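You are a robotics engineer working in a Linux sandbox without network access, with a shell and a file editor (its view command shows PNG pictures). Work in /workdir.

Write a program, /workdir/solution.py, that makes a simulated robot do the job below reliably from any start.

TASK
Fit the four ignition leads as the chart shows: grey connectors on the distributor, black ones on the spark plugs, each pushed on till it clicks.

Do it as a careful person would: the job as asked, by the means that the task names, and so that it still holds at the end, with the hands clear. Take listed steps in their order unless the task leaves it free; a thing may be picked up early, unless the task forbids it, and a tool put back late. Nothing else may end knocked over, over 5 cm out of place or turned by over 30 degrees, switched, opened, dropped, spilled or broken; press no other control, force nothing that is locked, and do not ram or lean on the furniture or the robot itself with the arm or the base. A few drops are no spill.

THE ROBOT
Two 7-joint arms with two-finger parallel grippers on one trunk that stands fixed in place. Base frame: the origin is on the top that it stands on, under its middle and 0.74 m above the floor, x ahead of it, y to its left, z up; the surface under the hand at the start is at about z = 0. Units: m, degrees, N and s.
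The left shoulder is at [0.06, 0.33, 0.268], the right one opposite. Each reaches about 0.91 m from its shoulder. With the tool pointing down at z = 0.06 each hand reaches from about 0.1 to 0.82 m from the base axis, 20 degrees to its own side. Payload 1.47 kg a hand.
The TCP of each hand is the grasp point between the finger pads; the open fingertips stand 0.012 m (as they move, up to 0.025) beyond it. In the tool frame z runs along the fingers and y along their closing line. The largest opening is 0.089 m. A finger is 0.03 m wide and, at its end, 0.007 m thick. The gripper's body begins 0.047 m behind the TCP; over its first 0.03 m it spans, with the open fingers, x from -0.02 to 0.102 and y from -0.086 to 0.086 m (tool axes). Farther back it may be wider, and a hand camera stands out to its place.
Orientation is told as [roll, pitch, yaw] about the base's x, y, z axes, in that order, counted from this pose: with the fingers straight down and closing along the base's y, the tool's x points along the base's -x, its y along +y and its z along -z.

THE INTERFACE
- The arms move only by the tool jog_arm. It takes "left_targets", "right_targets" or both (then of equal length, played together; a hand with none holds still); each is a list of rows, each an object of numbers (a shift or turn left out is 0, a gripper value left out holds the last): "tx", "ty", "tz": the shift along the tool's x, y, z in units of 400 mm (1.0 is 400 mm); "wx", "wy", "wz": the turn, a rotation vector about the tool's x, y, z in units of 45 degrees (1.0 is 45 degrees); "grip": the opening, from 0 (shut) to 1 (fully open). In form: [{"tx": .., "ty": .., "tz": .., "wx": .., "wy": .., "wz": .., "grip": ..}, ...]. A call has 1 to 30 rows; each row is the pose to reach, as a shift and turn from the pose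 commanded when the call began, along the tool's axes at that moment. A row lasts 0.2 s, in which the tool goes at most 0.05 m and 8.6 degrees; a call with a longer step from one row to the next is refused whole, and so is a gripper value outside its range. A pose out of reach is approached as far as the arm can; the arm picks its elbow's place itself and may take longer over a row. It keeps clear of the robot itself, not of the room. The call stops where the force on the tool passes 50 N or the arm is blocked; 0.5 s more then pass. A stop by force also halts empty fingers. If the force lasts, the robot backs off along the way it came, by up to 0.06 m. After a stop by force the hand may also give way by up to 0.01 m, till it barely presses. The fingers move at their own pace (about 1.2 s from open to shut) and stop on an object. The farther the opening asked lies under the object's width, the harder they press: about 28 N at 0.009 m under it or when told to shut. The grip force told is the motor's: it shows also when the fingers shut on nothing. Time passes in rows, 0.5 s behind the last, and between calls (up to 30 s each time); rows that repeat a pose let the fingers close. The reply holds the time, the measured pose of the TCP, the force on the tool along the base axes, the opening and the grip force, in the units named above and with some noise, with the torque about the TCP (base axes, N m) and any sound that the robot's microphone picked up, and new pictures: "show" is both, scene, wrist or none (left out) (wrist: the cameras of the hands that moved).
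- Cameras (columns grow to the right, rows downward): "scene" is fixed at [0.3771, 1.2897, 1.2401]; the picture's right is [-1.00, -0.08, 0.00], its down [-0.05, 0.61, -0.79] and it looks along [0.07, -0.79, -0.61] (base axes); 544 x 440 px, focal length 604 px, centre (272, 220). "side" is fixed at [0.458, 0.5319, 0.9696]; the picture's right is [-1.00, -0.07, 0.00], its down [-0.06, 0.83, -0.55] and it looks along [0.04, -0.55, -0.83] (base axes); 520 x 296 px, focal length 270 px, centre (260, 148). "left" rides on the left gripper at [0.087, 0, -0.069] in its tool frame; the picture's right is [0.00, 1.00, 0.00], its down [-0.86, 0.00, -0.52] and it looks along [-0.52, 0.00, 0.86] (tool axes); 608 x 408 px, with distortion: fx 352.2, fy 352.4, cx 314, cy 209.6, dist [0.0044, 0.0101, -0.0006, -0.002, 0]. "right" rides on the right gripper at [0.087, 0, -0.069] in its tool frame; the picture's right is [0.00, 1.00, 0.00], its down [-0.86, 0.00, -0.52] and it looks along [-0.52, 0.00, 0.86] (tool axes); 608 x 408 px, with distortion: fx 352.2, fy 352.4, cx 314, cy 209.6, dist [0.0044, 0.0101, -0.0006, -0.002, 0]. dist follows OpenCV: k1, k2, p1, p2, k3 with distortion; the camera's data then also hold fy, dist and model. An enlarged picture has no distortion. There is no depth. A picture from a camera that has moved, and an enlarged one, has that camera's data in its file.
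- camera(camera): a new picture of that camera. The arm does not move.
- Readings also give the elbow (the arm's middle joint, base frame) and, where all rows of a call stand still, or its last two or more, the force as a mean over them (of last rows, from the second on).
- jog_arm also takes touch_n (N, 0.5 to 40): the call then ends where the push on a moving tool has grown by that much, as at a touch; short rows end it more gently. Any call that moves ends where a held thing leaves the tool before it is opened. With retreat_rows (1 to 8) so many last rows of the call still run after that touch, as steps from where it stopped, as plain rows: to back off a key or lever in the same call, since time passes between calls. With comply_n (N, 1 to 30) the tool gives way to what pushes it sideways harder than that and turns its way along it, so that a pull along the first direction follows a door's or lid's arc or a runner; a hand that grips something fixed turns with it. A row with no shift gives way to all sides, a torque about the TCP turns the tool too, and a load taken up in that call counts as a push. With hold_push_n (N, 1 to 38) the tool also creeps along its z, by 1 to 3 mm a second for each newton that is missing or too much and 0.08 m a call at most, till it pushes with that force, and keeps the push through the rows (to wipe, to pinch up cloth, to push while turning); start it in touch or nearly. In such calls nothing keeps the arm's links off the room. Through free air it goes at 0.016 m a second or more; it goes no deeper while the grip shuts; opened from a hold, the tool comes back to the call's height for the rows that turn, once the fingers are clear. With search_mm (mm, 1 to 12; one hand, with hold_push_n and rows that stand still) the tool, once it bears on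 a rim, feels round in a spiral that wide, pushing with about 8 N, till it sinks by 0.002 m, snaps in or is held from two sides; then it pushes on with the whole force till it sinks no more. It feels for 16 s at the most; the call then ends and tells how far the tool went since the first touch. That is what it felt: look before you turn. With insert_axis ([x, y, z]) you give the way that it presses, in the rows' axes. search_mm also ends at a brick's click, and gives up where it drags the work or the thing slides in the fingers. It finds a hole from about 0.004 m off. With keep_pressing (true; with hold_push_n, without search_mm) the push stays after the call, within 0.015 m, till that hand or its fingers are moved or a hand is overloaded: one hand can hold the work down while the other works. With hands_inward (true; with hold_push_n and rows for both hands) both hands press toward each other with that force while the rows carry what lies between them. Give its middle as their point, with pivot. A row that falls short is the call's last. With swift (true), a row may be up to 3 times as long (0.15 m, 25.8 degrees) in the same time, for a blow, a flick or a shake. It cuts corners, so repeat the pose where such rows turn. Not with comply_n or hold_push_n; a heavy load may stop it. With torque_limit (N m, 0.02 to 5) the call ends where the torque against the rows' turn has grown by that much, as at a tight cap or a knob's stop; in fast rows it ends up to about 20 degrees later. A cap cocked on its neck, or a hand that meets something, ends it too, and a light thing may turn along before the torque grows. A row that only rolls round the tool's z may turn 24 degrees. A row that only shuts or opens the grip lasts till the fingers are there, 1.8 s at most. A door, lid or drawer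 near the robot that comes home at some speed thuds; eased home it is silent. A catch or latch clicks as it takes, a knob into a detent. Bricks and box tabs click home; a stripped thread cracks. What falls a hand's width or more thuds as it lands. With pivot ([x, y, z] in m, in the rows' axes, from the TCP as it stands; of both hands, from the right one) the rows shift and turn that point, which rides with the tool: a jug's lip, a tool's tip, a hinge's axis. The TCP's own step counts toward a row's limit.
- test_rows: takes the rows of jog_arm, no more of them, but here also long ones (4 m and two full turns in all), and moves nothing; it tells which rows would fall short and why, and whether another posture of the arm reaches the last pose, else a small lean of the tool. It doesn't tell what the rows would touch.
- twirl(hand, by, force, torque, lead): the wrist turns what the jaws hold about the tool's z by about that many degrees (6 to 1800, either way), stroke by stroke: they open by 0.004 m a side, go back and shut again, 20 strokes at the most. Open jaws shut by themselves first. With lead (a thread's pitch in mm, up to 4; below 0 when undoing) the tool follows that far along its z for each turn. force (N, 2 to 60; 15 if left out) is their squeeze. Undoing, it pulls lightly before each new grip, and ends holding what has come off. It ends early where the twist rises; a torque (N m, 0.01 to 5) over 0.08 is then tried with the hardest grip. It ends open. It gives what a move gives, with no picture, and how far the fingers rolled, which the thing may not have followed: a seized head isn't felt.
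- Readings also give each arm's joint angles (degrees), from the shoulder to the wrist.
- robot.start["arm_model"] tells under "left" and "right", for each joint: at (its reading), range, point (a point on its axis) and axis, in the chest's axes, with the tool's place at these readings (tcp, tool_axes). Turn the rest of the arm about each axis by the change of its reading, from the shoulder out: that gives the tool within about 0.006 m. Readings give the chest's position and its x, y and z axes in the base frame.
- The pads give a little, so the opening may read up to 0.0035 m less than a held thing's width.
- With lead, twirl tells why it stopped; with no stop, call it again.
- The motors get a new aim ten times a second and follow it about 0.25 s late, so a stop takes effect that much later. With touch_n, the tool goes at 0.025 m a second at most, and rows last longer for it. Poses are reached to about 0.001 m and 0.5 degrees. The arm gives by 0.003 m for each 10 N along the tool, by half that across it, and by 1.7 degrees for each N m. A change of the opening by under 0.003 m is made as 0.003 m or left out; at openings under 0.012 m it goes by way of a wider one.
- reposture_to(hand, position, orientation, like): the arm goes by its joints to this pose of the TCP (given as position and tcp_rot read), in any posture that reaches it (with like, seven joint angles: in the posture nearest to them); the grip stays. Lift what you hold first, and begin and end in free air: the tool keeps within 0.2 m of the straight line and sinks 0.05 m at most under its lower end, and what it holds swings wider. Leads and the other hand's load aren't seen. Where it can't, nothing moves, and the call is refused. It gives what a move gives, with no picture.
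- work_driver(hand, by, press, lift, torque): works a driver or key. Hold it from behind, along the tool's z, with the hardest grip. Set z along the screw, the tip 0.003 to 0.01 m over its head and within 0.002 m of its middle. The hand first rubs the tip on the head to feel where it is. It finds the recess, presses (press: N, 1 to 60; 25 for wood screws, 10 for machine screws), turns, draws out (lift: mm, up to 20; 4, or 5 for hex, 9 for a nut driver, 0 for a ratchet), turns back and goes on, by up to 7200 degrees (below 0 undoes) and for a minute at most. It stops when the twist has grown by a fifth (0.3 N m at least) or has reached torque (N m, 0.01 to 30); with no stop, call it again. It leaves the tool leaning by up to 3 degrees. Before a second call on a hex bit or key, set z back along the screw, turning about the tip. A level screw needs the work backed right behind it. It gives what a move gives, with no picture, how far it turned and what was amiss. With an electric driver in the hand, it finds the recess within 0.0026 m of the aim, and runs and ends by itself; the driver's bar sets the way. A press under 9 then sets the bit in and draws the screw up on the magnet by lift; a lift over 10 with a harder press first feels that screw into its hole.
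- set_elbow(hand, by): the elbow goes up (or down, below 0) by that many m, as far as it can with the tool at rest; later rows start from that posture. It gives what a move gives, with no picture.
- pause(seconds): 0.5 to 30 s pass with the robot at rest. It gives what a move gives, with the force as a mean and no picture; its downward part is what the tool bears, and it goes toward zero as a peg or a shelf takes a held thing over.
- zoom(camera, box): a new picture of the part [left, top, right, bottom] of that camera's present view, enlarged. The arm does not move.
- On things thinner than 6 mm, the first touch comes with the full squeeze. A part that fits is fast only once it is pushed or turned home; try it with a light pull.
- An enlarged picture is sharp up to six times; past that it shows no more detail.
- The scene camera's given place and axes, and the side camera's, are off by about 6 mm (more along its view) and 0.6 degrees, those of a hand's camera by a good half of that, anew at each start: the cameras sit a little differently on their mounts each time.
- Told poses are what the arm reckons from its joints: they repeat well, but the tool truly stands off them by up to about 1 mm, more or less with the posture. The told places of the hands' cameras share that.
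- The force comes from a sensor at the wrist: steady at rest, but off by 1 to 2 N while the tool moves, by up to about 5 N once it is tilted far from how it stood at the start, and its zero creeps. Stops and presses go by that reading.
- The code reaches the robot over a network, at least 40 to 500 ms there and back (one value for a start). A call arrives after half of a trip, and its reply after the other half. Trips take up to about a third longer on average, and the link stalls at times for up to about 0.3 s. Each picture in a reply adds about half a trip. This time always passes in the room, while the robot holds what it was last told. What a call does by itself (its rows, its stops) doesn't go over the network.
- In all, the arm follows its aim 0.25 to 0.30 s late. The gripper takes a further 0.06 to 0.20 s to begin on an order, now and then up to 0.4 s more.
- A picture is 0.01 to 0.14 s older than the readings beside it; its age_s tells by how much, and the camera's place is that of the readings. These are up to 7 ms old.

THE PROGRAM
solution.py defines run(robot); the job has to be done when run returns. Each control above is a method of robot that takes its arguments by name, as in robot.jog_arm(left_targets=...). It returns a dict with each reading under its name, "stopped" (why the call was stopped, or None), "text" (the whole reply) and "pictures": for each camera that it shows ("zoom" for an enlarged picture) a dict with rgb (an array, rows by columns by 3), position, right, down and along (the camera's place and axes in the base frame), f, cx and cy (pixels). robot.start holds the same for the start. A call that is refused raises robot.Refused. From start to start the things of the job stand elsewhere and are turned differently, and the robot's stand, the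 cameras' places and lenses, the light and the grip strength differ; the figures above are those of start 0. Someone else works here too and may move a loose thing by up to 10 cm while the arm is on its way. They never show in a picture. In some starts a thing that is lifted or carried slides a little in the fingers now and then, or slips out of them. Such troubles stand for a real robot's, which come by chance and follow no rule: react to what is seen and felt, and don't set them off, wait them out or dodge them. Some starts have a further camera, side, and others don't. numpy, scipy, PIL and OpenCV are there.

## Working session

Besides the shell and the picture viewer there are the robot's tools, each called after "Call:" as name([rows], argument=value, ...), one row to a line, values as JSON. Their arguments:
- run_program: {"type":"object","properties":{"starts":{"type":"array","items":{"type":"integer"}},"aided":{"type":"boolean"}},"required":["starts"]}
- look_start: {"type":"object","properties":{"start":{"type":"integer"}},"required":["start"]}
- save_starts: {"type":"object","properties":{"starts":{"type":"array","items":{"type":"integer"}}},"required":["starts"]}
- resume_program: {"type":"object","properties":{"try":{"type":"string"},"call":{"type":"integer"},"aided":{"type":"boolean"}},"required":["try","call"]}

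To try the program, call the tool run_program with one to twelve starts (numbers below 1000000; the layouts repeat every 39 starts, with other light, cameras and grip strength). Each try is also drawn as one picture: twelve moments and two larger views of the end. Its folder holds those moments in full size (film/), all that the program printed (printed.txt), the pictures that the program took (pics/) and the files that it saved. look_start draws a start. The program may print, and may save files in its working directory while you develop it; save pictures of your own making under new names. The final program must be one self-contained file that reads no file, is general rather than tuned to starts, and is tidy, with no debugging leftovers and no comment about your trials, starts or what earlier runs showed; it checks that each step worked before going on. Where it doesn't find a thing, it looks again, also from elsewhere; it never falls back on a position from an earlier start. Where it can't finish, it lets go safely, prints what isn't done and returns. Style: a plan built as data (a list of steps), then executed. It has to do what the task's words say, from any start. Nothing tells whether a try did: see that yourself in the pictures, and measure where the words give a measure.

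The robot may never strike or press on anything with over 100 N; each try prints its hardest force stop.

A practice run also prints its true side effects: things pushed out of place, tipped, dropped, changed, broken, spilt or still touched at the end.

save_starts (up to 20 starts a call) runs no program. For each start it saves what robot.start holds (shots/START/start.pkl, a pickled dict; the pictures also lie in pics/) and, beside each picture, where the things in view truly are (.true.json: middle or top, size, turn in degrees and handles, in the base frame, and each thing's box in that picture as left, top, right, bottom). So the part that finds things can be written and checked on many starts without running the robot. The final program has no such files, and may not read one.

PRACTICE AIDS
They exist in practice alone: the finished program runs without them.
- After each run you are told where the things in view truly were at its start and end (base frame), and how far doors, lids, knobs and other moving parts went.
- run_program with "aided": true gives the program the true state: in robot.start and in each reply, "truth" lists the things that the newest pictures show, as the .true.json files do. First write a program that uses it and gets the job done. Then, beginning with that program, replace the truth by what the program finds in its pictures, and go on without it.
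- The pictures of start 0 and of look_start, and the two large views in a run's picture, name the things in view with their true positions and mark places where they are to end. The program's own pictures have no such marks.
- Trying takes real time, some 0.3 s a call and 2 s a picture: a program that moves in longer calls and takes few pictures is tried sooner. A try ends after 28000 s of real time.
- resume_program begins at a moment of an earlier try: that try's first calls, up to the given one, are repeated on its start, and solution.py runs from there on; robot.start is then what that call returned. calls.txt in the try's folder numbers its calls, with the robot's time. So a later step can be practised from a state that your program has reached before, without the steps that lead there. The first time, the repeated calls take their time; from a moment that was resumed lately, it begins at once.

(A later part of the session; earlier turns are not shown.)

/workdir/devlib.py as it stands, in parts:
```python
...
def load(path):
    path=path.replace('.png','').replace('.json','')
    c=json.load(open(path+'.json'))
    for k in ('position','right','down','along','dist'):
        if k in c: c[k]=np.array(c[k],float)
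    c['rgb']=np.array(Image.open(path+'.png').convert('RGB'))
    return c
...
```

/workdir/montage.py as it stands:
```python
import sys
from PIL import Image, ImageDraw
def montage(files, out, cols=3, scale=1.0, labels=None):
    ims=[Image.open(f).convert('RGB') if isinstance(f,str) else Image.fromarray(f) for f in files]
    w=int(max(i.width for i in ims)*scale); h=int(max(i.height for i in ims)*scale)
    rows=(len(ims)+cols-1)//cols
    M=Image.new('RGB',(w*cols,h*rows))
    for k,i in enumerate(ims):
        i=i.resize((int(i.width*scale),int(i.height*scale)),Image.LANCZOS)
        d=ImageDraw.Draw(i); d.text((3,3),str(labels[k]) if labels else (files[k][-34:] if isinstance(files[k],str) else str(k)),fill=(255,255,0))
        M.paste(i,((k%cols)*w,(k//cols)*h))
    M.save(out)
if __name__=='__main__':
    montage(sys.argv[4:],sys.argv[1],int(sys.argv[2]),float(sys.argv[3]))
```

```bash
cd /workdir; ls; cat xlib.py
```

```text
coarse.py
devlib.py
e1.py
e2.py
e3.py
e4.py
e5.py
e6.py
e7.py
engines.json
kin.py
last.sh
mk.sh
montage.py
pics
pr.sh
runs
sh.sh
shots
solution.py
start0
t1.py
v
xlib.py
import numpy as np, time
from scipy.spatial.transform import Rotation as Rot
np.set_printoptions(precision=4,suppress=True,linewidth=160)
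R0=np.diag([-1.,1,-1])
def rpy(v): return Rot.from_euler('xyz',v,degrees=True).as_matrix()@R0
def toolR(head,tilt=0,roll=0):
    # tool x along heading (deg); tilt>0 : fingers lean toward -x_tool (hand body moves outward)
    return Rot.from_euler('z',head+180,degrees=True).as_matrix()@R0@Rot.from_euler('y',-tilt,degrees=True).as_matrix()@Rot.from_euler('x',roll,degrees=True).as_matrix()
def hd(a): return np.array([np.cos(np.radians(a)),np.sin(np.radians(a)),0])
Z=np.array([0,0,1.])
class X:
    def __init__(s,robot):
        s.r=robot; s.last=robot.start; s.cmd={h:s.pose(h) for h in('left','right')}
    def pose(s,h): return np.array(s.last[h+'_position']),rpy(s.last[h+'_tcp_rot'])
    def rows(s,h,poses,grip=None):
        p0,Ra=s.cmd[h]; out=[]
        for p,R in poses:
            t=Ra.T@(p-p0)/0.4; w=Rot.from_matrix(Ra.T@R).as_rotvec(degrees=True)/45
            d=dict(zip(('tx','ty','tz','wx','wy','wz'),map(float,[*t,*w])))
            if grip is not None: d['grip']=float(grip)
            out.append(d)
        return out
    def go(s,h,p=None,R=None,grip=None,step=0.04,turn=8,spin=None,hold=1,quiet=False,**kw):
        p0,Ra=s.cmd[h]
        p=p0 if p is None else np.array(p,float); R=Ra if R is None else R
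        rv=Rot.from_matrix(R@Ra.T).as_rotvec(degrees=True)
        if spin is not None and rv[2]*spin<0 and np.linalg.norm(rv)>30: rv=rv*(1-360/np.linalg.norm(rv))
        n=max(1,int(np.ceil(max(np.linalg.norm(p-p0)/step,np.linalg.norm(rv)/turn))))
        poses=[(p0+(p-p0)*k/n,Rot.from_rotvec(rv*k/n,degrees=True).as_matrix()@Ra) for k in range(1,n+1)]+[(p,R)]*hold
        while poses:
            m=20 if np.linalg.norm(rv)>160 else 30
            part,poses=poses[:m],poses[m:]
            k=dict(kw)
            if poses: k.pop('show',None)
            s.last=s.r.jog_arm(**{h+'_targets':s.rows(h,part,grip)},**k)
            s.cmd[h]=part[-1]
            if s.last['stopped'] or 'short by' in s.last['text']: s.cmd[h]=s.pose(h)
            if s.last['stopped']: break
        if not quiet or 'short by' in s.last['text'] or (s.last['stopped'] and 'touch_n' not in kw): s.say(h)
        return s.last
    def say(s,h):
        l=s.last
        print(f"t={l['clock']:.1f} {h} p={l[h+'_position']} r={l[h+'_tcp_rot']} F={l[h+'_wrist_force']} T={l[h+'_wrist_torque']} w={l[h+'_gripper_width']} g={l[h+'_grip_force']} q={l[h+'_joint angles']} stop={str(l['stopped'])[:60]}")
        extra=[x for x in l['text'].split('\n') if not x.startswith(('clock','left_','right_','chest','pictures')) and 'joints allow' not in x and x!=l['stopped']]
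        if extra: print('    ',extra)
    def grip(s,h,width,**kw):
        s.last=s.r.jog_arm(**{h+'_targets':[{'grip':float(width/0.089)}]},**kw); print('  w',s.last[h+'_gripper_width']); return s.last
    def zoomat(s,cam,P,half,pic=None):
        c=pic or s.r.start['pictures'][cam]
        d=np.array(P)-c['position']; z=d@c['along']
        u=c['cx']+c['f']*(d@c['right'])/z; v=c['cy']+c['f']*(d@c['down'])/z; r=half*c['f']/z
        H,W=c['rgb'].shape[:2]
        box=[max(0,u-r*W/H),max(0,v-r),min(W,u+r*W/H),min(H,v+r)]
        return s.r.zoom(camera=cam,box=[int(round(b)) for b in box])

    def push(s,h,axis,force=36,search=4,**kw):
        R=s.cmd[h][1]; p0=s.pose(h)[0]
        s.last=s.r.jog_arm(**{h+'_targets':[{'tx':0.0}]*10},hold_push_n=force,search_mm=search,insert_axis=[float(v) for v in R.T@axis],**kw)
        s.cmd[h]=(s.pose(h)[0],R); s.say(h); print('   pushed',(s.pose(h)[0]-p0)@axis)
        return s.last
    def conns(s,kind):
        return [t for t in s.last.get('truth',[]) if kind in t['name'] and 'conn' in t['name']]
class Eng:
    def __init__(s,O,head):
        s.O=np.array([*O,0.]); s.head=head; s.n=hd(head); s.u=hd(head+90)
    def __call__(s,n,u,z): return s.O+n*s.n+u*s.u+z*Z
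    def inv(s,p): d=np.array(p)-s.O; return np.array([d@s.n,d@s.u,d[2]])
TOW={1:(0,0,.103),3:(0,.028,.075),4:(0,0,.047),2:(0,-.028,.075)}
PLUG={1:(-.039,-.117,.151),2:(-.039,-.039,.151),3:(-.039,.039,.151),4:(-.039,.117,.151)}
def report(x,E):
    for t in x.last.get('truth',[]):
        if 'conn' in t['name']:
            d=E.inv(t['centre'])
            if abs(d[1])<0.3 and d[0]>-0.06: print('      ',t['name'],d,t['yaw']-90-round(E.head),t['tilt'])
class Exp:
    def __init__(s,robot,E,h='right'):
        s.x=X(robot); s.E=E; s.h=h
    def pick(s,c,head,tilt=20,roll=0,along=-0.004,pitch=0):
        x,h=s.x,s.h
        A=toolR(head,-pitch)
        R=A@Rot.from_euler('x',roll,degrees=True).as_matrix()@Rot.from_euler('y',-tilt,degrees=True).as_matrix()
        p=np.array(c)-R[:,2]*0.0175-A[:,0]*along
        low=min((p+R@np.array([a,b,0.025]))[2] for a in(-.015,.015) for b in(-.025,.025))
        p=p+Z*max(0,0.0008-low)
        x.go(h,p+0.08*Z,R,grip=0.034/0.089,quiet=True,show='wrist')
        x.go(h,p+0.01*Z,R,step=0.015,quiet=True)
        x.go(h,p,R,step=0.003,quiet=True,touch_n=5)
        x.grip(h,0.0,show='wrist')
        s.rel=(R.T@(np.array(c)-p),R.T@A)
    def put(s,c,head,roll=0,**kw):
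        A=toolR(head,0,roll); R=A@s.rel[1].T
        kw.setdefault('quiet',True); kw.setdefault('step',0.015); kw.setdefault('turn',5)
        return s.x.go(s.h,np.array(c)-R@s.rel[0],R,**kw)
    def fit(s,tip,half,roll=0):
        x,h,E=s.x,s.h,s.E
        T=E(*tip)+E.n*half
        s.put(T+0.015*E.n,E.head,roll)
        s.put(T+0.004*E.n,E.head,roll,hold=2,show='both'); g=min(x.conns(''),key=lambda t:np.linalg.norm(t['centre']-T)); err=T+0.004*E.n-g['centre']; print('  err',E.inv(err+E.O),g['tilt']); x.go(h,x.cmd[h][0]+err,quiet=True)
        p0,Rw=x.cmd[h]; c=p0-0.004*E.n; R=Rw; log=[]
        for k in range(30):
            r=x.go(h,c,R,hold=2,quiet=True); F=np.array(r[h+'_wrist_force']); fn=F@E.n; p,Rm=x.pose(h)
            log.append(f"{(p0-p)@E.n*1000:.1f}:{fn:.0f},{F@E.u:.0f},{F[2]:.0f}")
            if 'snap' in r['text'] or r['stopped'] or fn>42: break
            c=c-E.n*(0.003 if fn<12 else 0.002)+(F-fn*E.n)*0.0002
            R=Rot.from_rotvec(0.7*Rot.from_matrix(Rw@Rm.T).as_rotvec()).as_matrix()@R
        print('  PUSH',' '.join(log),'SNAP' if 'snap' in r['text'] else 'none',r['stopped'])
        x.go(h,*x.pose(h),quiet=True)
        x.grip(h,0.03)
        x.go(h,x.cmd[h][0]-x.cmd[h][1][:,2]*0.08,quiet=True)
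        x.go(h,E(0.06,tip[1],0.3),toolR(E.head),show='both',quiet=True); report(x,E)
        x.zoomat('scene',E(0.08,0,0.05),0.2)
    def pickfree(s,kind,tilt=20,roll=0):
        t=s.free(kind); hh=t['yaw']-90; pitch=90-t['tilt']
        if np.cos(np.radians(hh-s.E.head))<0: hh+=180
        print('  free',s.E.inv(t['centre']),(hh-s.E.head+180)%360-180,pitch)
        s.x.go(s.h,np.array(t['centre'])*[1,1,0]+0.3*Z+hd(hh+90)*np.sin(np.radians(roll))*-0.28,toolR(hh),quiet=True)
        s.pick(t['centre'],hh,tilt,roll,along=-0.008 if kind=='black' else -0.004,pitch=pitch)
    def free(s,kind):
        c=[t for t in s.x.conns(kind) if s.E.inv(t['centre'])[0]>-0.02 and t['centre'][2]<0.04 and abs(s.E.inv(t['centre'])[1])<0.23]
        return c[0]
```

```bash
cd /workdir; cat kin.py; cat coarse.py; cat devlib.py; cat mk.sh last.sh sh.sh pr.sh; cat e7.py
```

```text
import numpy as np
from scipy.spatial.transform import Rotation as Rot
class Arm:
    def __init__(s,start,h):
        m=start['arm_model'][h]; c=np.array(start['chest position'])
        s.at=np.array(m['at']); s.range=np.array(m['range']); s.point=np.array(m['point'])+c
        s.axis=np.array(m['axis']); s.axis/=np.linalg.norm(s.axis,axis=1)[:,None]
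        s.tcp=np.array(m['tcp'])+c; s.R=np.array(m['tool_axes']).T
    def fk(s,q):
        R=np.eye(3); t=np.zeros(3); P=[]; A=[]
        Rs=Rot.from_rotvec(s.axis*np.radians(np.array(q)-s.at)[:,None]).as_matrix()
        for i in range(7):
            P.append(R@s.point[i]+t); A.append(R@s.axis[i])
            t=t+R@(s.point[i]-Rs[i]@s.point[i]); R=R@Rs[i]
        return R@s.tcp+t,R@s.R,np.array(P),np.array(A)
    def ik(s,p,R,q,iters=40,rest=None):
        q=np.array(q,float)
        for k in range(iters):
            p1,R1,P,A=s.fk(q)
            e=np.r_[p-p1,0.3*Rot.from_matrix(R@R1.T).as_rotvec()]
            if np.linalg.norm(e)<3e-4 and (rest is None or k>8): break
            J=np.vstack([np.cross(A,p1-P).T,0.3*A.T])
            Ji=J.T@np.linalg.inv(J@J.T+2e-4*np.eye(6))
            dq=Ji@e
            if rest is not None and k<iters-8: dq+=(np.eye(7)-Ji@J)@(0.3*np.radians(rest-q)*np.array([0,0,1,0,0.3,0,0]))
            dq*=min(1,0.4/np.abs(dq).max())
            q=np.clip(q+np.degrees(dq),s.range[:,0]+3,s.range[:,1]-3); q[3]=max(q[3],18)
        return q,np.linalg.norm(e)
from devlib import *
import pickle
def box_pts(n0,n1,u0,u1,z0,z1,faces,step=0.02):
    out=[]
    g=lambda a,b:np.linspace(a,b,max(2,int((b-a)/step)+2))[1:-1] if b-a>step else np.array([(a+b)/2])
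    for f in faces:
        if f in('n+','n-'): P=[( n1 if f=='n+' else n0,u,z) for u in g(u0,u1) for z in g(z0,z1)];N=(1 if f=='n+' else -1,0,0)
        if f in('u+','u-'): P=[(n,u1 if f=='u+' else u0,z) for n in g(n0,n1) for z in g(z0,z1)];N=(0,1 if f=='u+' else -1,0)
        if f=='z': P=[(n,u,z1) for n in g(n0,n1) for u in g(u0,u1)];N=(0,0,1)
        out+= [(*p,*N) for p in P]
    return np.array(out)
GREEN=box_pts(-.205,-.097,-.165,.165,.02,.115,['n+','n-','u+','u-'],0.015)
GREEN=GREEN[~((GREEN[:,3]>0)&(abs(GREEN[:,1])<0.045))]
a=np.radians(np.arange(0,360,30))
CAP=np.array([(n,.035*np.cos(t),.075+.035*np.sin(t),0,np.cos(t),np.sin(t)) for t in a for n in(-.045,-.03,-.018)]+[(-.012,.025*np.cos(t),.075+.025*np.sin(t),1,0,0) for t in a])
DARK=box_pts(-.185,-.12,-.15,.15,.18,.21,['z','n+','n-'],0.012); DARK=DARK[~((abs(DARK[:,0]+.152)<.014)&(DARK[:,1]>-.06)&(DARK[:,1]<.1))]
LABEL=np.array([(-.152,u,.21,0,0,1) for u in np.linspace(-.04,.08,8)])
def maps(rgb):
    f=cv2.GaussianBlur(rgb.astype(np.float32),(0,0),1.0)+4
    r,g,b=f[...,0],f[...,1],f[...,2]; v=f.max(2); med=np.median(v)
    green=np.clip((np.minimum(g/r-1.15,g/b-1.0))*8,0,1)
    red=np.clip((r/g-1.7)*3,0,1)
    dark=np.clip((0.6-v/med)*5,0,1)*np.clip((1.6-v/f.min(2))*4,0,1)
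    white=np.clip((f.min(2)/med-0.8)*3,0,1)
    return green,red,dark,white
def score(c,M,poses):
    cs,sn=np.cos(poses[:,2:3]),np.sin(poses[:,2:3]); tot=0
    H,W=M[0].shape
    for pts,m,w in zip((GREEN,CAP,DARK,LABEL),M,(1,1,0.7,0.3)):
        X=poses[:,:1]+cs*pts[:,0]-sn*pts[:,1]-c['position'][0];Y=poses[:,1:2]+sn*pts[:,0]+cs*pts[:,1]-c['position'][1];Zz=pts[:,2]-c['position'][2]
        vis=((cs*pts[:,3]-sn*pts[:,4])*X+(sn*pts[:,3]+cs*pts[:,4])*Y+pts[:,5]*Zz)<-0.15*np.sqrt(X*X+Y*Y+Zz*Zz)
        d=lambda a:X*a[0]+Y*a[1]+Zz*a[2]
        z=d(c['along']);u=np.clip(c['cx']+c['f']*d(c['right'])/z,0,W-1).astype(int);v=np.clip(c['cy']+c['f']*d(c['down'])/z,0,H-1).astype(int)
        tot=tot+w*(m[v,u]*vis).sum(1)/np.maximum(vis.sum(1),1)
    return tot
def find(pics):
    Ms=[maps(c['rgb']) for c in pics]
    c=pics[0]; g=Ms[0][0]>0.5
    k,lab,st,cen=cv2.connectedComponentsWithStats(cv2.dilate(g.astype(np.uint8),np.ones((15,15))))
    best=[]
    for i in 1+np.argsort(-st[1:,4])[:3]:
        p=onz(c,cen[i],0.07)[0]
        G=np.array([(p[0]+dx+.15*np.cos(h),p[1]+dy+.15*np.sin(h),h) for dx in np.arange(-.16,.161,.02) for dy in np.arange(-.16,.161,.02) for h in np.radians(np.arange(0,360,10))])
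        s=sum(score(c_,M,G) for c_,M in zip(pics,Ms)); b=G[s.argmax()]
        for sc in (1,.5,.25,.12):
            G=b+sc*np.array([(x,y,h) for x in np.linspace(-.03,.03,7) for y in np.linspace(-.03,.03,7) for h in np.linspace(-.2,.2,7)])
            s=sum(score(c_,M,G) for c_,M in zip(pics,Ms)); b=G[s.argmax()]
        best.append((s.max()/len(pics),b))
    return max(best,key=lambda t:t[0])
if __name__=='__main__':
    ims=[];res={}
    for i in range(40):
        s=pickle.load(open(f'shots/{i}/start.pkl','rb'));c=s['pictures']['scene']
        sc,b=find([c,s['pictures']['side']]); sc1,b1=find([c])
        hdg=(np.degrees(b[2])+180)%360-180
        n=np.array([np.cos(b[2]),np.sin(b[2])]);u=np.array([-n[1],n[0]])
        T=json.load(open(f'shots/{i}/pics/000_scene.true.json'))['things']
        print(i,f'{sc:.2f} ({b[0]:.3f},{b[1]:.3f}) {hdg:.0f} | {sc1:.2f} d={np.linalg.norm(b1[:2]-b[:2])*1000:.0f},{np.degrees(b1[2]-b[2]):.0f} |',' '.join(f"{x['name'].split()[1][0]}({(np.array(x['centre'][:2])-b[:2])@n:.2f},{(np.array(x['centre'][:2])-b[:2])@u:.2f})" for x in T if 'lead' not in x['name'] and 'black' not in x['name']))
        res[i]=[b[0],b[1],hdg]
    json.dump(res,open('engines.json','w'))
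import json, numpy as np, cv2
from PIL import Image
def load(path):
    path=path.replace('.png','').replace('.json','')
    c=json.load(open(path+'.json'))
    for k in ('position','right','down','along','dist'):
        if k in c: c[k]=np.array(c[k],float)
    c['rgb']=np.array(Image.open(path+'.png').convert('RGB'))
    return c
def ray(c,uv):
    uv=np.array(uv,float).reshape(-1,1,2)
    K=np.array([[c['f'],0,c['cx']],[0,c.get('fy',c['f']),c['cy']],[0,0,1]])
    n=cv2.undistortPoints(uv,K,c.get('dist',np.zeros(5))).reshape(-1,2)
    d=n[:,:1]*c['right']+n[:,1:]*c['down']+c['along']
    return d/np.linalg.norm(d,axis=1,keepdims=True)
def onz(c,uv,z):
    d=ray(c,uv); return c['position']+d*((z-c['position'][2])/d[:,2])[:,None]
def proj(c,P):
    P=np.array(P,float).reshape(-1,3)-c['position']
    Q=np.stack([P@c['right'],P@c['down'],P@c['along']],1)
    K=np.array([[c['f'],0,c['cx']],[0,c.get('fy',c['f']),c['cy']],[0,0,1]])
    return cv2.projectPoints(Q,np.zeros(3),np.zeros(3),K,c.get('dist',np.zeros(5)))[0].reshape(-1,2)
def tri(obs):
    A=np.zeros((3,3));b=np.zeros(3)
    for c,uv in obs:
        d=ray(c,uv)[0];M=np.eye(3)-np.outer(d,d);A+=M;b+=M@c['position']
    p=np.linalg.solve(A,b)
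    return p,[float(np.linalg.norm(np.cross(p-c['position'],ray(c,uv)[0]))) for c,uv in obs]
#!/bin/bash
cat xlib.py $1 > solution.py
#!/bin/bash
# montage of the last run's pictures: last.sh cols scale [from] [to]
d=$(ls -d runs/* | tail -1)
fs=$(ls $d/pics/*.png | grep -v /000_ | sed -n "${3:-1},${4:-99}p")
python3 montage.py v/a.png $1 $2 $fs
#!/bin/bash
d=$(ls -d runs/* | tail -1); python3 montage.py v/a.png ${1:-4} ${2:-0.7} $(ls $d/pics/*.png | grep -v -e /000_ | grep -E "${3:-right|zoom}")
#!/bin/bash
cut -c1-${1:-200} $(ls -d runs/* | tail -1)/printed.txt
def run(robot):
    E=Eng((0.4695,-0.0955),44.6); e=Exp(robot,E); x=e.x; h='right'
    x.go('left',[0.3,0.45,0.4],quiet=True)
    x.go(h,[0.3,-0.05,0.35],toolR(78),spin=-1,grip=0.036/0.089,quiet=True)
    x.go(h,[0.242,0.03,0.33],quiet=True)
    e.pick([0.242,0.017,0.01],78)
    e.put(E(-0.06,0.24,0.045),70)
    e.put(E(0.02,0.2,0.045),E.head)
    e.put(E(0.04,0.1,0.045),E.head)
    e.fit(TOW[4],0.02)
    e.pickfree('black')
    e.put(E(0.05,0.14,0.15),E.head+10)
    e.fit(PLUG[4],0.03)
    x.go(h,[0.57,-0.33,0.33],toolR(66),quiet=True)
    e.pick([0.625,-0.351,0.01],66)
    e.put(E(-0.05,-0.28,0.05),60)
    e.put(E(-0.02,-0.2,0.05),E.head)
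    e.put(E(0.04,-0.1,0.05),E.head)
    e.put(E(0.04,-0.04,0.075),E.head)
    e.fit(TOW[3],0.02)
    e.pickfree('black',roll=20)
    x.zoomat('scene',E(0.08,0,0.05),0.2)
    e.put(E(0.06,-0.06,0.15),E.head+10)
    x.zoomat('scene',E(0.08,0,0.05),0.2)
    e.fit(PLUG[3],0.03)
```

View /workdir/start0/pics/000_scene.png

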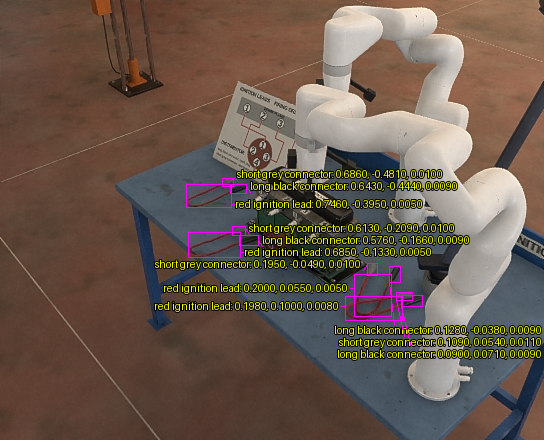

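```bash
cd /workdir; python3 montage.py v/a.png 4 0.9 $(for i in 1 2 3 4 5 6 7 8 9 10 11 12; do echo shots/$i/pics/000_scene.png; done); cat t1.py; ls runs; ls runs/011_start1 runs/011_start1/pics
```

```text
exec(open('xlib.py').read()); from kin import *; import pickle,json
st=pickle.load(open('shots/1/start.pkl','rb')); arms={h:Arm(st,h) for h in('left','right')}
p,R,P,A=arms['right'].fk([66.5, 34.3, -42.2, 95.7, 16.2, 78.0, -25.0]);print(p,P)
for nm,O,hh in (('s1',(0.4695,-0.0955),45),('s13',(0.515,-0.14),45),('s26',(0.545,-0.096),45),('s6',(0.357,-0.31),0),('s4',(0.375,-0.306),0),('s14',(0.48,-0.015),45)):
    E=Eng(O,hh)
    for h,name,tip in (('left','P1',(-.01,-.12,.15)),('left','P2',(-.01,-.04,.15)),('left','T1',(0.03,0,.103)),('left','T2',(0.03,-.028,.075)),('right','T4',(0.04,0,.047)),('right','P1',(0.02,-.12,.15))):
        out=[]
        for tilt in (20,0):
            for roll in (0,-15,-30,-45):
                R=toolR(hh,0,roll)@Rot.from_euler('y',-tilt,degrees=True).as_matrix()
                p=E(*tip)-R[:,2]*0.017
                q0=[30,30,10,90,0,70,80] if h=='left' else [50,20,-30,100,0,70,-20]
                q,e=arms[h].ik(p,R,q0,rest=np.array(q0))
                out.append(f'{q[3]:4.0f}' if e<0.002 else '   -')
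            out.append('|')
        print(nm,h,name,' '.join(out))
002_start1
004_start1
005_start1
006_start1
007_start1
008_start1
009_start1
010_start1
011_start1
runs/011_start1:
calls.txt
film
film.png
pics
printed.txt
solution.py

runs/011_start1/pics:
000_left.json
000_left.png
000_right.json
000_right.png
000_scene.json
000_scene.png
000_side.json
000_side.png
005_right.json
005_right.png
009_right.json
009_right.png
015_right.json
015_right.png
015_scene.json
015_scene.png
034_right.json
034_right.png
034_scene.json
034_scene.png
035_zoom.json
035_zoom.png
037_right.json
037_right.png
041_right.json
041_right.png
045_right.json
045_right.png
045_scene.json
045_scene.png
073_right.json
073_right.png
073_scene.json
073_scene.png
074_zoom.json
074_zoom.png
076_right.json
076_right.png
080_right.json
080_right.png
088_right.json
088_right.png
088_scene.json
088_scene.png
108_right.json
108_right.png
108_scene.json
108_scene.png
109_zoom.json
109_zoom.png
111_right.json
111_right.png
115_right.json
115_right.png
116_zoom.json
116_zoom.png
118_zoom.json
118_zoom.png
120_right.json
120_right.png
120_scene.json
120_scene.png
159_right.json
159_right.png
159_scene.json
159_scene.png
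160_zoom.json
160_zoom.png
```

View /workdir/v/a.png

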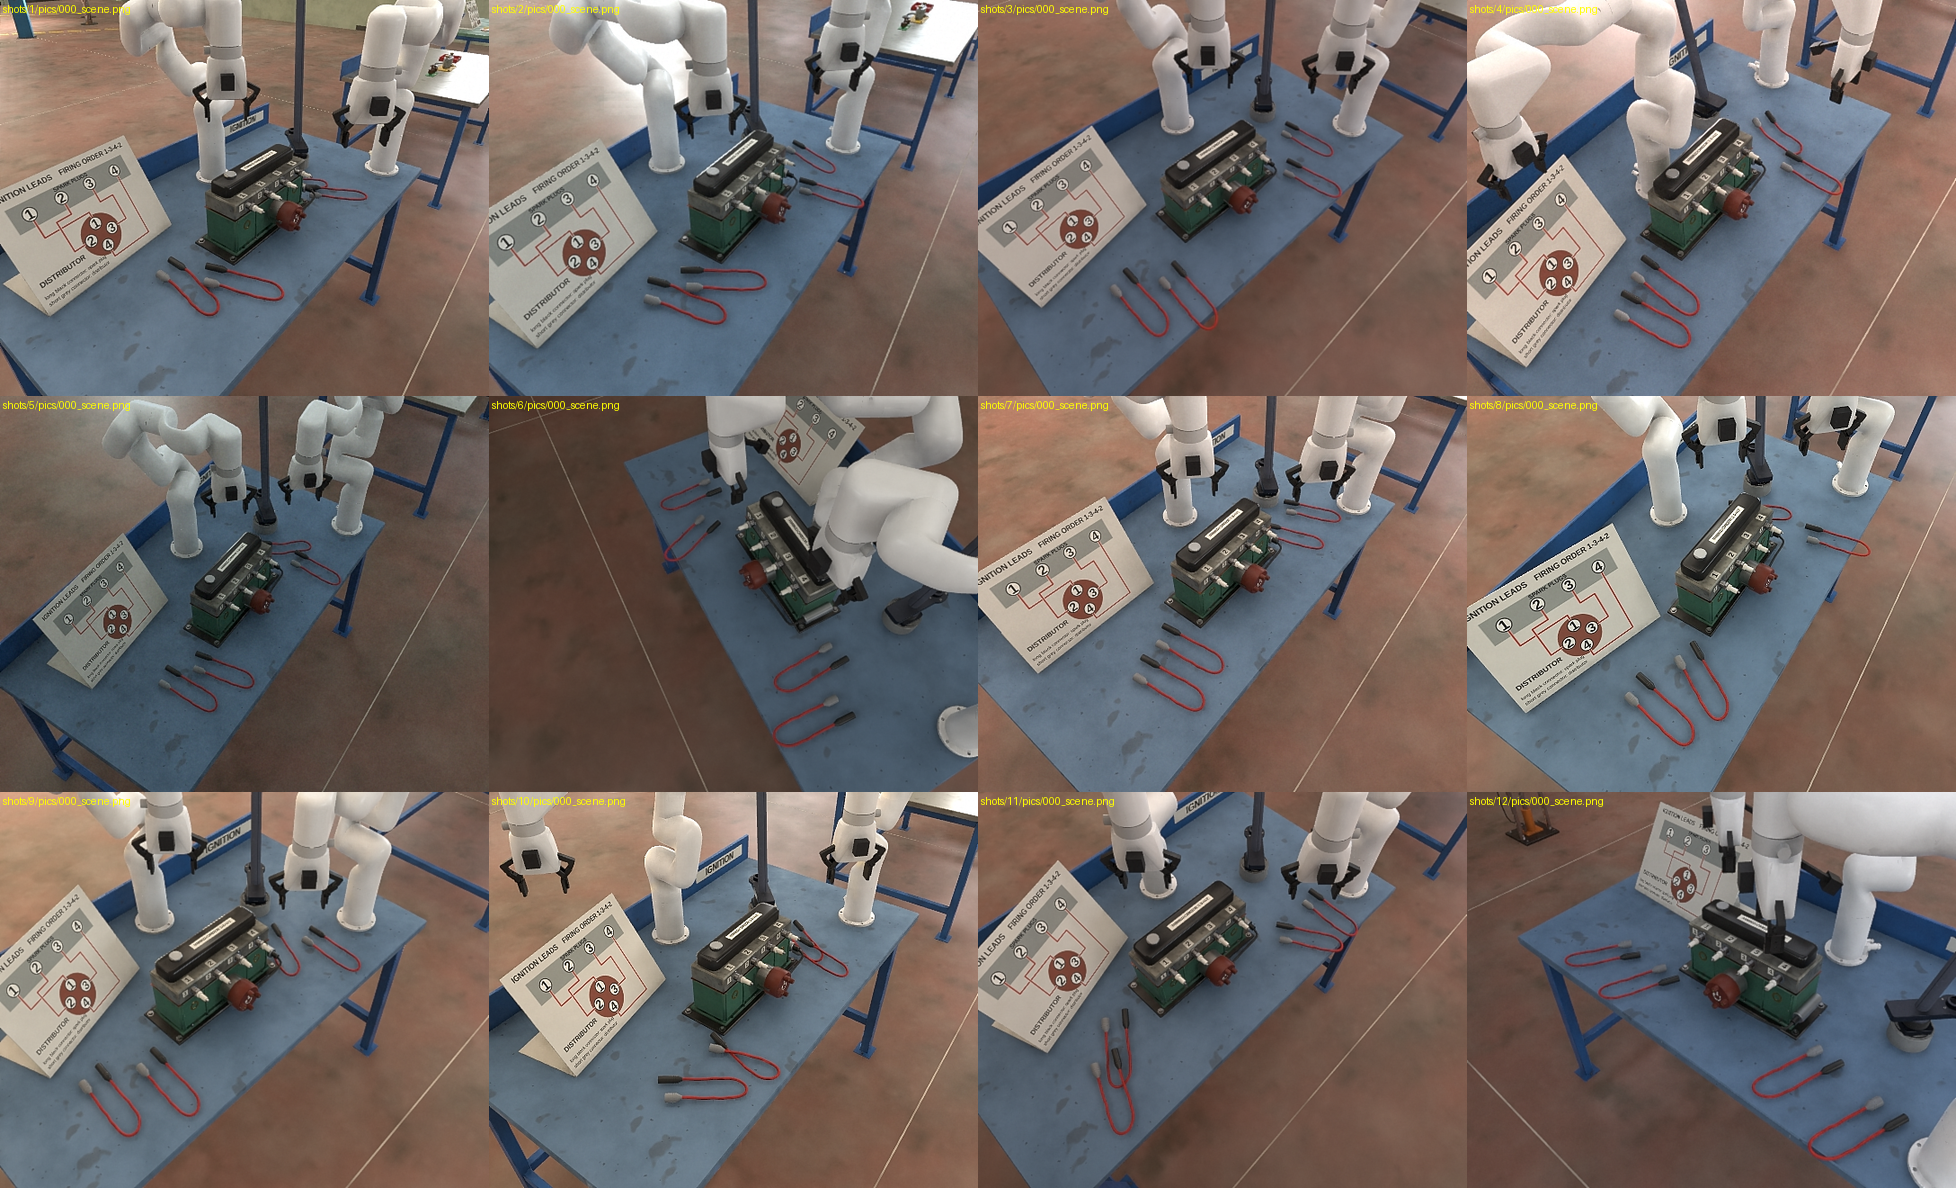

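```bash
cd /workdir; python3 -c "
import pickle,numpy as np
np.set_printoptions(precision=4,suppress=True,linewidth=160)
s=pickle.load(open('shots/1/start.pkl','rb'))
print(s.keys())
for h in ('left','right'):
    for k,v in s['arm_model'][h].items(): print(h,k,np.array(v).tolist())
print(s['text'])
print({k:(v if k!='rgb' else v.shape) for k,v in s['pictures']['left'].items()})
"; cat shots/1/pics/000_scene.true.json | head -c 2500; python3 t1.py
```

```text
dict_keys(['stopped', 'text', 'clock', 'left_position', 'left_tcp_rot', 'left_wrist_force', 'left_wrist_torque', 'left_gripper_width', 'left_grip_force', 'left_joint angles', 'left_elbow', 'right_position', 'right_tcp_rot', 'right_wrist_force', 'right_wrist_torque', 'right_gripper_width', 'right_grip_force', 'right_joint angles', 'right_elbow', 'chest position', 'chest axes', 'pictures', 'arm_model'])
left at [10.05, 14.68, 28.43, 82.86, -6.96, 84.22, -141.61]
left range [[-175.0, 175.0], [-116.0, 118.0], [-175.0, 175.0], [-3.0, 181.0], [-175.0, 175.0], [-95.0, 178.0], [-175.0, 175.0]]
left point [[0.06, 0.33, 0.0], [0.06, 0.33, 0.0], [0.1331, 0.317, 0.2835], [0.1727, 0.2846, 0.2718], [0.4517, 0.0755, 0.3138], [0.4517, 0.0755, 0.3138], [0.5112, 0.0283, 0.2167]]
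left axis [[0.0, 0.0, -1.0], [0.1745, 0.9847, 0.0], [-0.2496, 0.0442, -0.9673], [0.607, 0.7855, -0.1207], [-0.7797, 0.618, 0.1009], [0.6212, 0.7837, -0.0001], [0.0002, -0.0001, 1.0]]
left slides [False, False, False, False, False, False, False]
left tcp [0.5112, 0.0283, 0.0669]
left tool_axes [[-1.0, 0.0002, 0.0002], [0.0002, 1.0, 0.0001], [-0.0002, 0.0001, -1.0]]
right at [61.09, -44.88, -33.89, 125.79, -23.19, 93.47, -145.71]
right range [[-175.0, 175.0], [-116.0, 118.0], [-175.0, 175.0], [-3.0, 181.0], [-175.0, 175.0], [-95.0, 178.0], [-175.0, 175.0]]
right point [[0.06, -0.33, 0.0], [0.06, -0.33, 0.0], [-0.0399, -0.511, 0.2077], [0.0006, -0.4981, 0.2384], [0.2971, -0.3339, 0.3303], [0.2971, -0.3339, 0.3303], [0.36, -0.2912, 0.2333]]
right axis [[0.0, 0.0, 1.0], [-0.8754, 0.4834, 0.0], [-0.3411, -0.6177, 0.7086], [-0.5357, 0.7472, 0.3935], [0.8261, 0.5602, 0.0607], [-0.5613, 0.8276, 0.0005], [-0.0001, 0.0005, -1.0]]
right slides [False, False, False, False, False, False, False]
right tcp [0.36, -0.2911, 0.0835]
right tool_axes [[-1.0, 0.0025, 0.0001], [0.0025, 1.0, 0.0005], [-0.0001, 0.0005, -1.0]]
clock: 0.0
left_position: [0.5112, 0.0283, 0.335]
left_tcp_rot: [0.0, 0.0, 0.0]
left_wrist_force: [0.0, 0.0, 0.0]
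left_wrist_torque: [0.0, 0.0, 0.0]
left_gripper_width: 0.0889
left_grip_force: 0.1
left_joint angles: [10.1, 14.7, 28.4, 82.9, -7.0, 84.2, -141.6]
left_elbow: [0.173, 0.2852, 0.54]
right_position: [0.36, -0.291, 0.3515]
right_tcp_rot: [0.0, 0.0, -0.1]
right_wrist_force: [0.0, 0.0, 0.0]
right_wrist_torque: [0.0, 0.0, 0.0]
right_gripper_width: 0.0889
right_grip_force: 0.0
right_joint angles: [61.1, -44.9, -33.9, 125.8, -23.2, 93.5, -145.7]
right_elbow: [0.001, -0.498, 0.5059]
chest position: [0.0001, 0.0002, 0.2679]
chest axes: [[1.0, 0.0, 0.0], [0.0, 1.0, 0.0], [0.0, 0.0, 1.0]]
{'position': array([0.423 , 0.0289, 0.4039]), 'right': array([ 0.0013,  1.    , -0.0006]), 'down': array([ 0.8559, -0.0008,  0.5171]), 'along': array([ 0.5171, -0.0013, -0.8559]), 'f': 352.2, 'cx': 314.0, 'cy': 209.6, 'fy': 352.4, 'dist': array([ 0.0044,  0.0101, -0.0006, -0.002 ,  0.    ]), 'model': 'radial', 'age_s': 0.047, 'rgb': (408, 608, 3)}
{"time_s": 0.0, "things": [{"name": "red ignition lead", "centre": [0.649, -0.391, 0.005], "corners": [[0.603, -0.461, 0.01], [0.717, -0.363, 0.003], [0.695, -0.339, 0.003], [0.564, -0.422, 0.009]], "top_z": 0.01, "box": [187, 298, 244, 351]}, {"name": "short grey connector", "centre": [0.59, -0.474, 0.01], "size": [0.02, 0.02, 0.04], "yaw": 135.0, "tilt": 90, "foot_top_z": [0.0, 0.02], "box": [173, 300, 190, 314]}, {"name": "long black connector", "centre": [0.544, -0.441, 0.009], "size": [0.018, 0.018, 0.06], "yaw": 135.0, "tilt": 90, "foot_top_z": [0.0, 0.018], "box": [186, 285, 207, 301]}, {"name": "red ignition lead", "centre": [0.64, -0.248, 0.005], "corners": [[0.581, -0.312, 0.009], [0.632, -0.335, 0.01], [0.686, -0.194, 0.003], [0.657, -0.18, 0.003]], "top_z": 0.01, "box": [244, 300, 316, 335]}, {"name": "short grey connector", "centre": [0.625,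 -0.351, 0.01], "size": [0.02, 0.02, 0.04], "yaw": 156.0, "tilt": 90, "foot_top_z": [0.0, 0.02], "box": [226, 308, 245, 321]}, {"name": "long black connector", "centre": [0.569, -0.338, 0.009], "size": [0.018, 0.018, 0.06], "yaw": 156.0, "tilt": 90, "foot_top_z": [0.0, 0.018], "box": [228, 292, 254, 304]}, {"name": "red ignition lead", "centre": [0.235, 0.121, 0.005], "corners": [[0.191, 0.046, 0.009], [0.245, 0.034, 0.01], [0.27, 0.184, 0.003], [0.237, 0.191, 0.003]], "top_z": 0.01, "box": [357, 208, 409, 223]}, {"name": "short grey connector", "centre": [0.242, 0.017, 0.01], "size": [0.02, 0.02, 0.04], "yaw": 168.0, "tilt": 90, "foot_top_z": [0.0, 0.02], "box": [344, 213, 358, 221]}, {"name": "long black connector", "centre": [0.186, 0.018, 0.009], "size": [0.018, 0.018, 0.06], "yaw": 168.0, "tilt": 90, "foot_top_z": [0.0, 0.018], "box": [343, 205, 357, 211]}, {"name": "red ignition lead", "centre": [0.141, 0.01, 0.005], "corners": [[0.086, -0.034, 0.009], [0.116, -0.082, 0.01], [0.181, 0.069, 0.003], [0.145, 0.079, 0.004]], "top_z": 0.01, "box": [337, 198, 365, 208]}]}[ 0.4895 -0.0753  0.1227] [[ 0.0601 -0.3298  0.2679]
 [ 0.0601 -0.3298  0.2679]
 [ 0.126  -0.1783  0.51  ]
 [ 0.1711 -0.1629  0.488 ]
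 [ 0.4805 -0.0384  0.3781]
 [ 0.4805 -0.0384  0.3781]
 [ 0.5257 -0.0392  0.2635]]
s1 left P1   23   74   94  105 |   23   76   97  110 |
s1 left P2   79  100  114  117 |   79  101  118  129 |
s1 left T1   93  110  121  123 |   95  114  129  138 |
s1 left T2   85  104  116  126 |   88  108  122  131 |
s1 right T4   94   97   98   96 |  118  122  122  119 |
s1 right P1   82   91   97  101 |  107  115  120  122 |
s13 left P1    -   29   72   88 |    -   38   76   92 |
s13 left P2   46   80   98  109 |   46   82  102  114 |
s13 left T1   70   93  108  119 |   74   97  114  124 |
s13 left T2   58   86  101  111 |   63   90  107  116 |
s13 right T4   88   94   97   97 |  114  119  121  120 |
s13 right P1   71   84   93   98 |   99  109  116  119 |
s26 left P1    -   35   73   89 |    -   47   79   95 |
s26 left P2   48   81   99  106 |   53   85  104  117 |
s26 left T1   70   93  107  112 |   76   99  115  125 |
s26 left T2   58   85  101  111 |   66   92  108  118 |
s26 right T4   71   77   81   81 |  101  107  109  108 |
s26 right P1   48   66   77   83 |   87   98  105  109 |
s6 left P1    -    -    -   52 |    -    -   52   75 |
s6 left P2    -    -   66   82 |    -   61   85   99 |
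s6 left T1    -   42   72   85 |   23   73   92  103 |
s6 left T2    -    -   62   77 |    -   62   84   96 |
s6 right T4  136  134  130  125 |  155  152  147  141 |
s6 right P1  131  134  135  134 |  149  151  151  151 |
s4 left P1    -    -    -   48 |    -    -   49   73 |
s4 left P2    -    -   62   79 |    -   59   83   97 |
s4 left T1    -   31   68   82 |    -   70   89  101 |
s4 left T2    -    -   58   74 |    -   60   82   94 |
s4 right T4  132  130  126  121 |  152  149  144  138 |
s4 right P1  128  130  131  131 |  146  148  148  147 |
s14 left P1   61   88  104  111 |   66   92  110  122 |
s14 left P2   91  109  121  126 |   94  114  129  140 |
s14 left T1  102  117  127  131 |  107  124  137  146 |
s14 left T2   95  112  122  124 |  101  119  132  140 |
s14 right T4   74   76   76   72 |  105  107  106  102 |
s14 right P1   64   73   79   82 |   97  103  107  109 |
```

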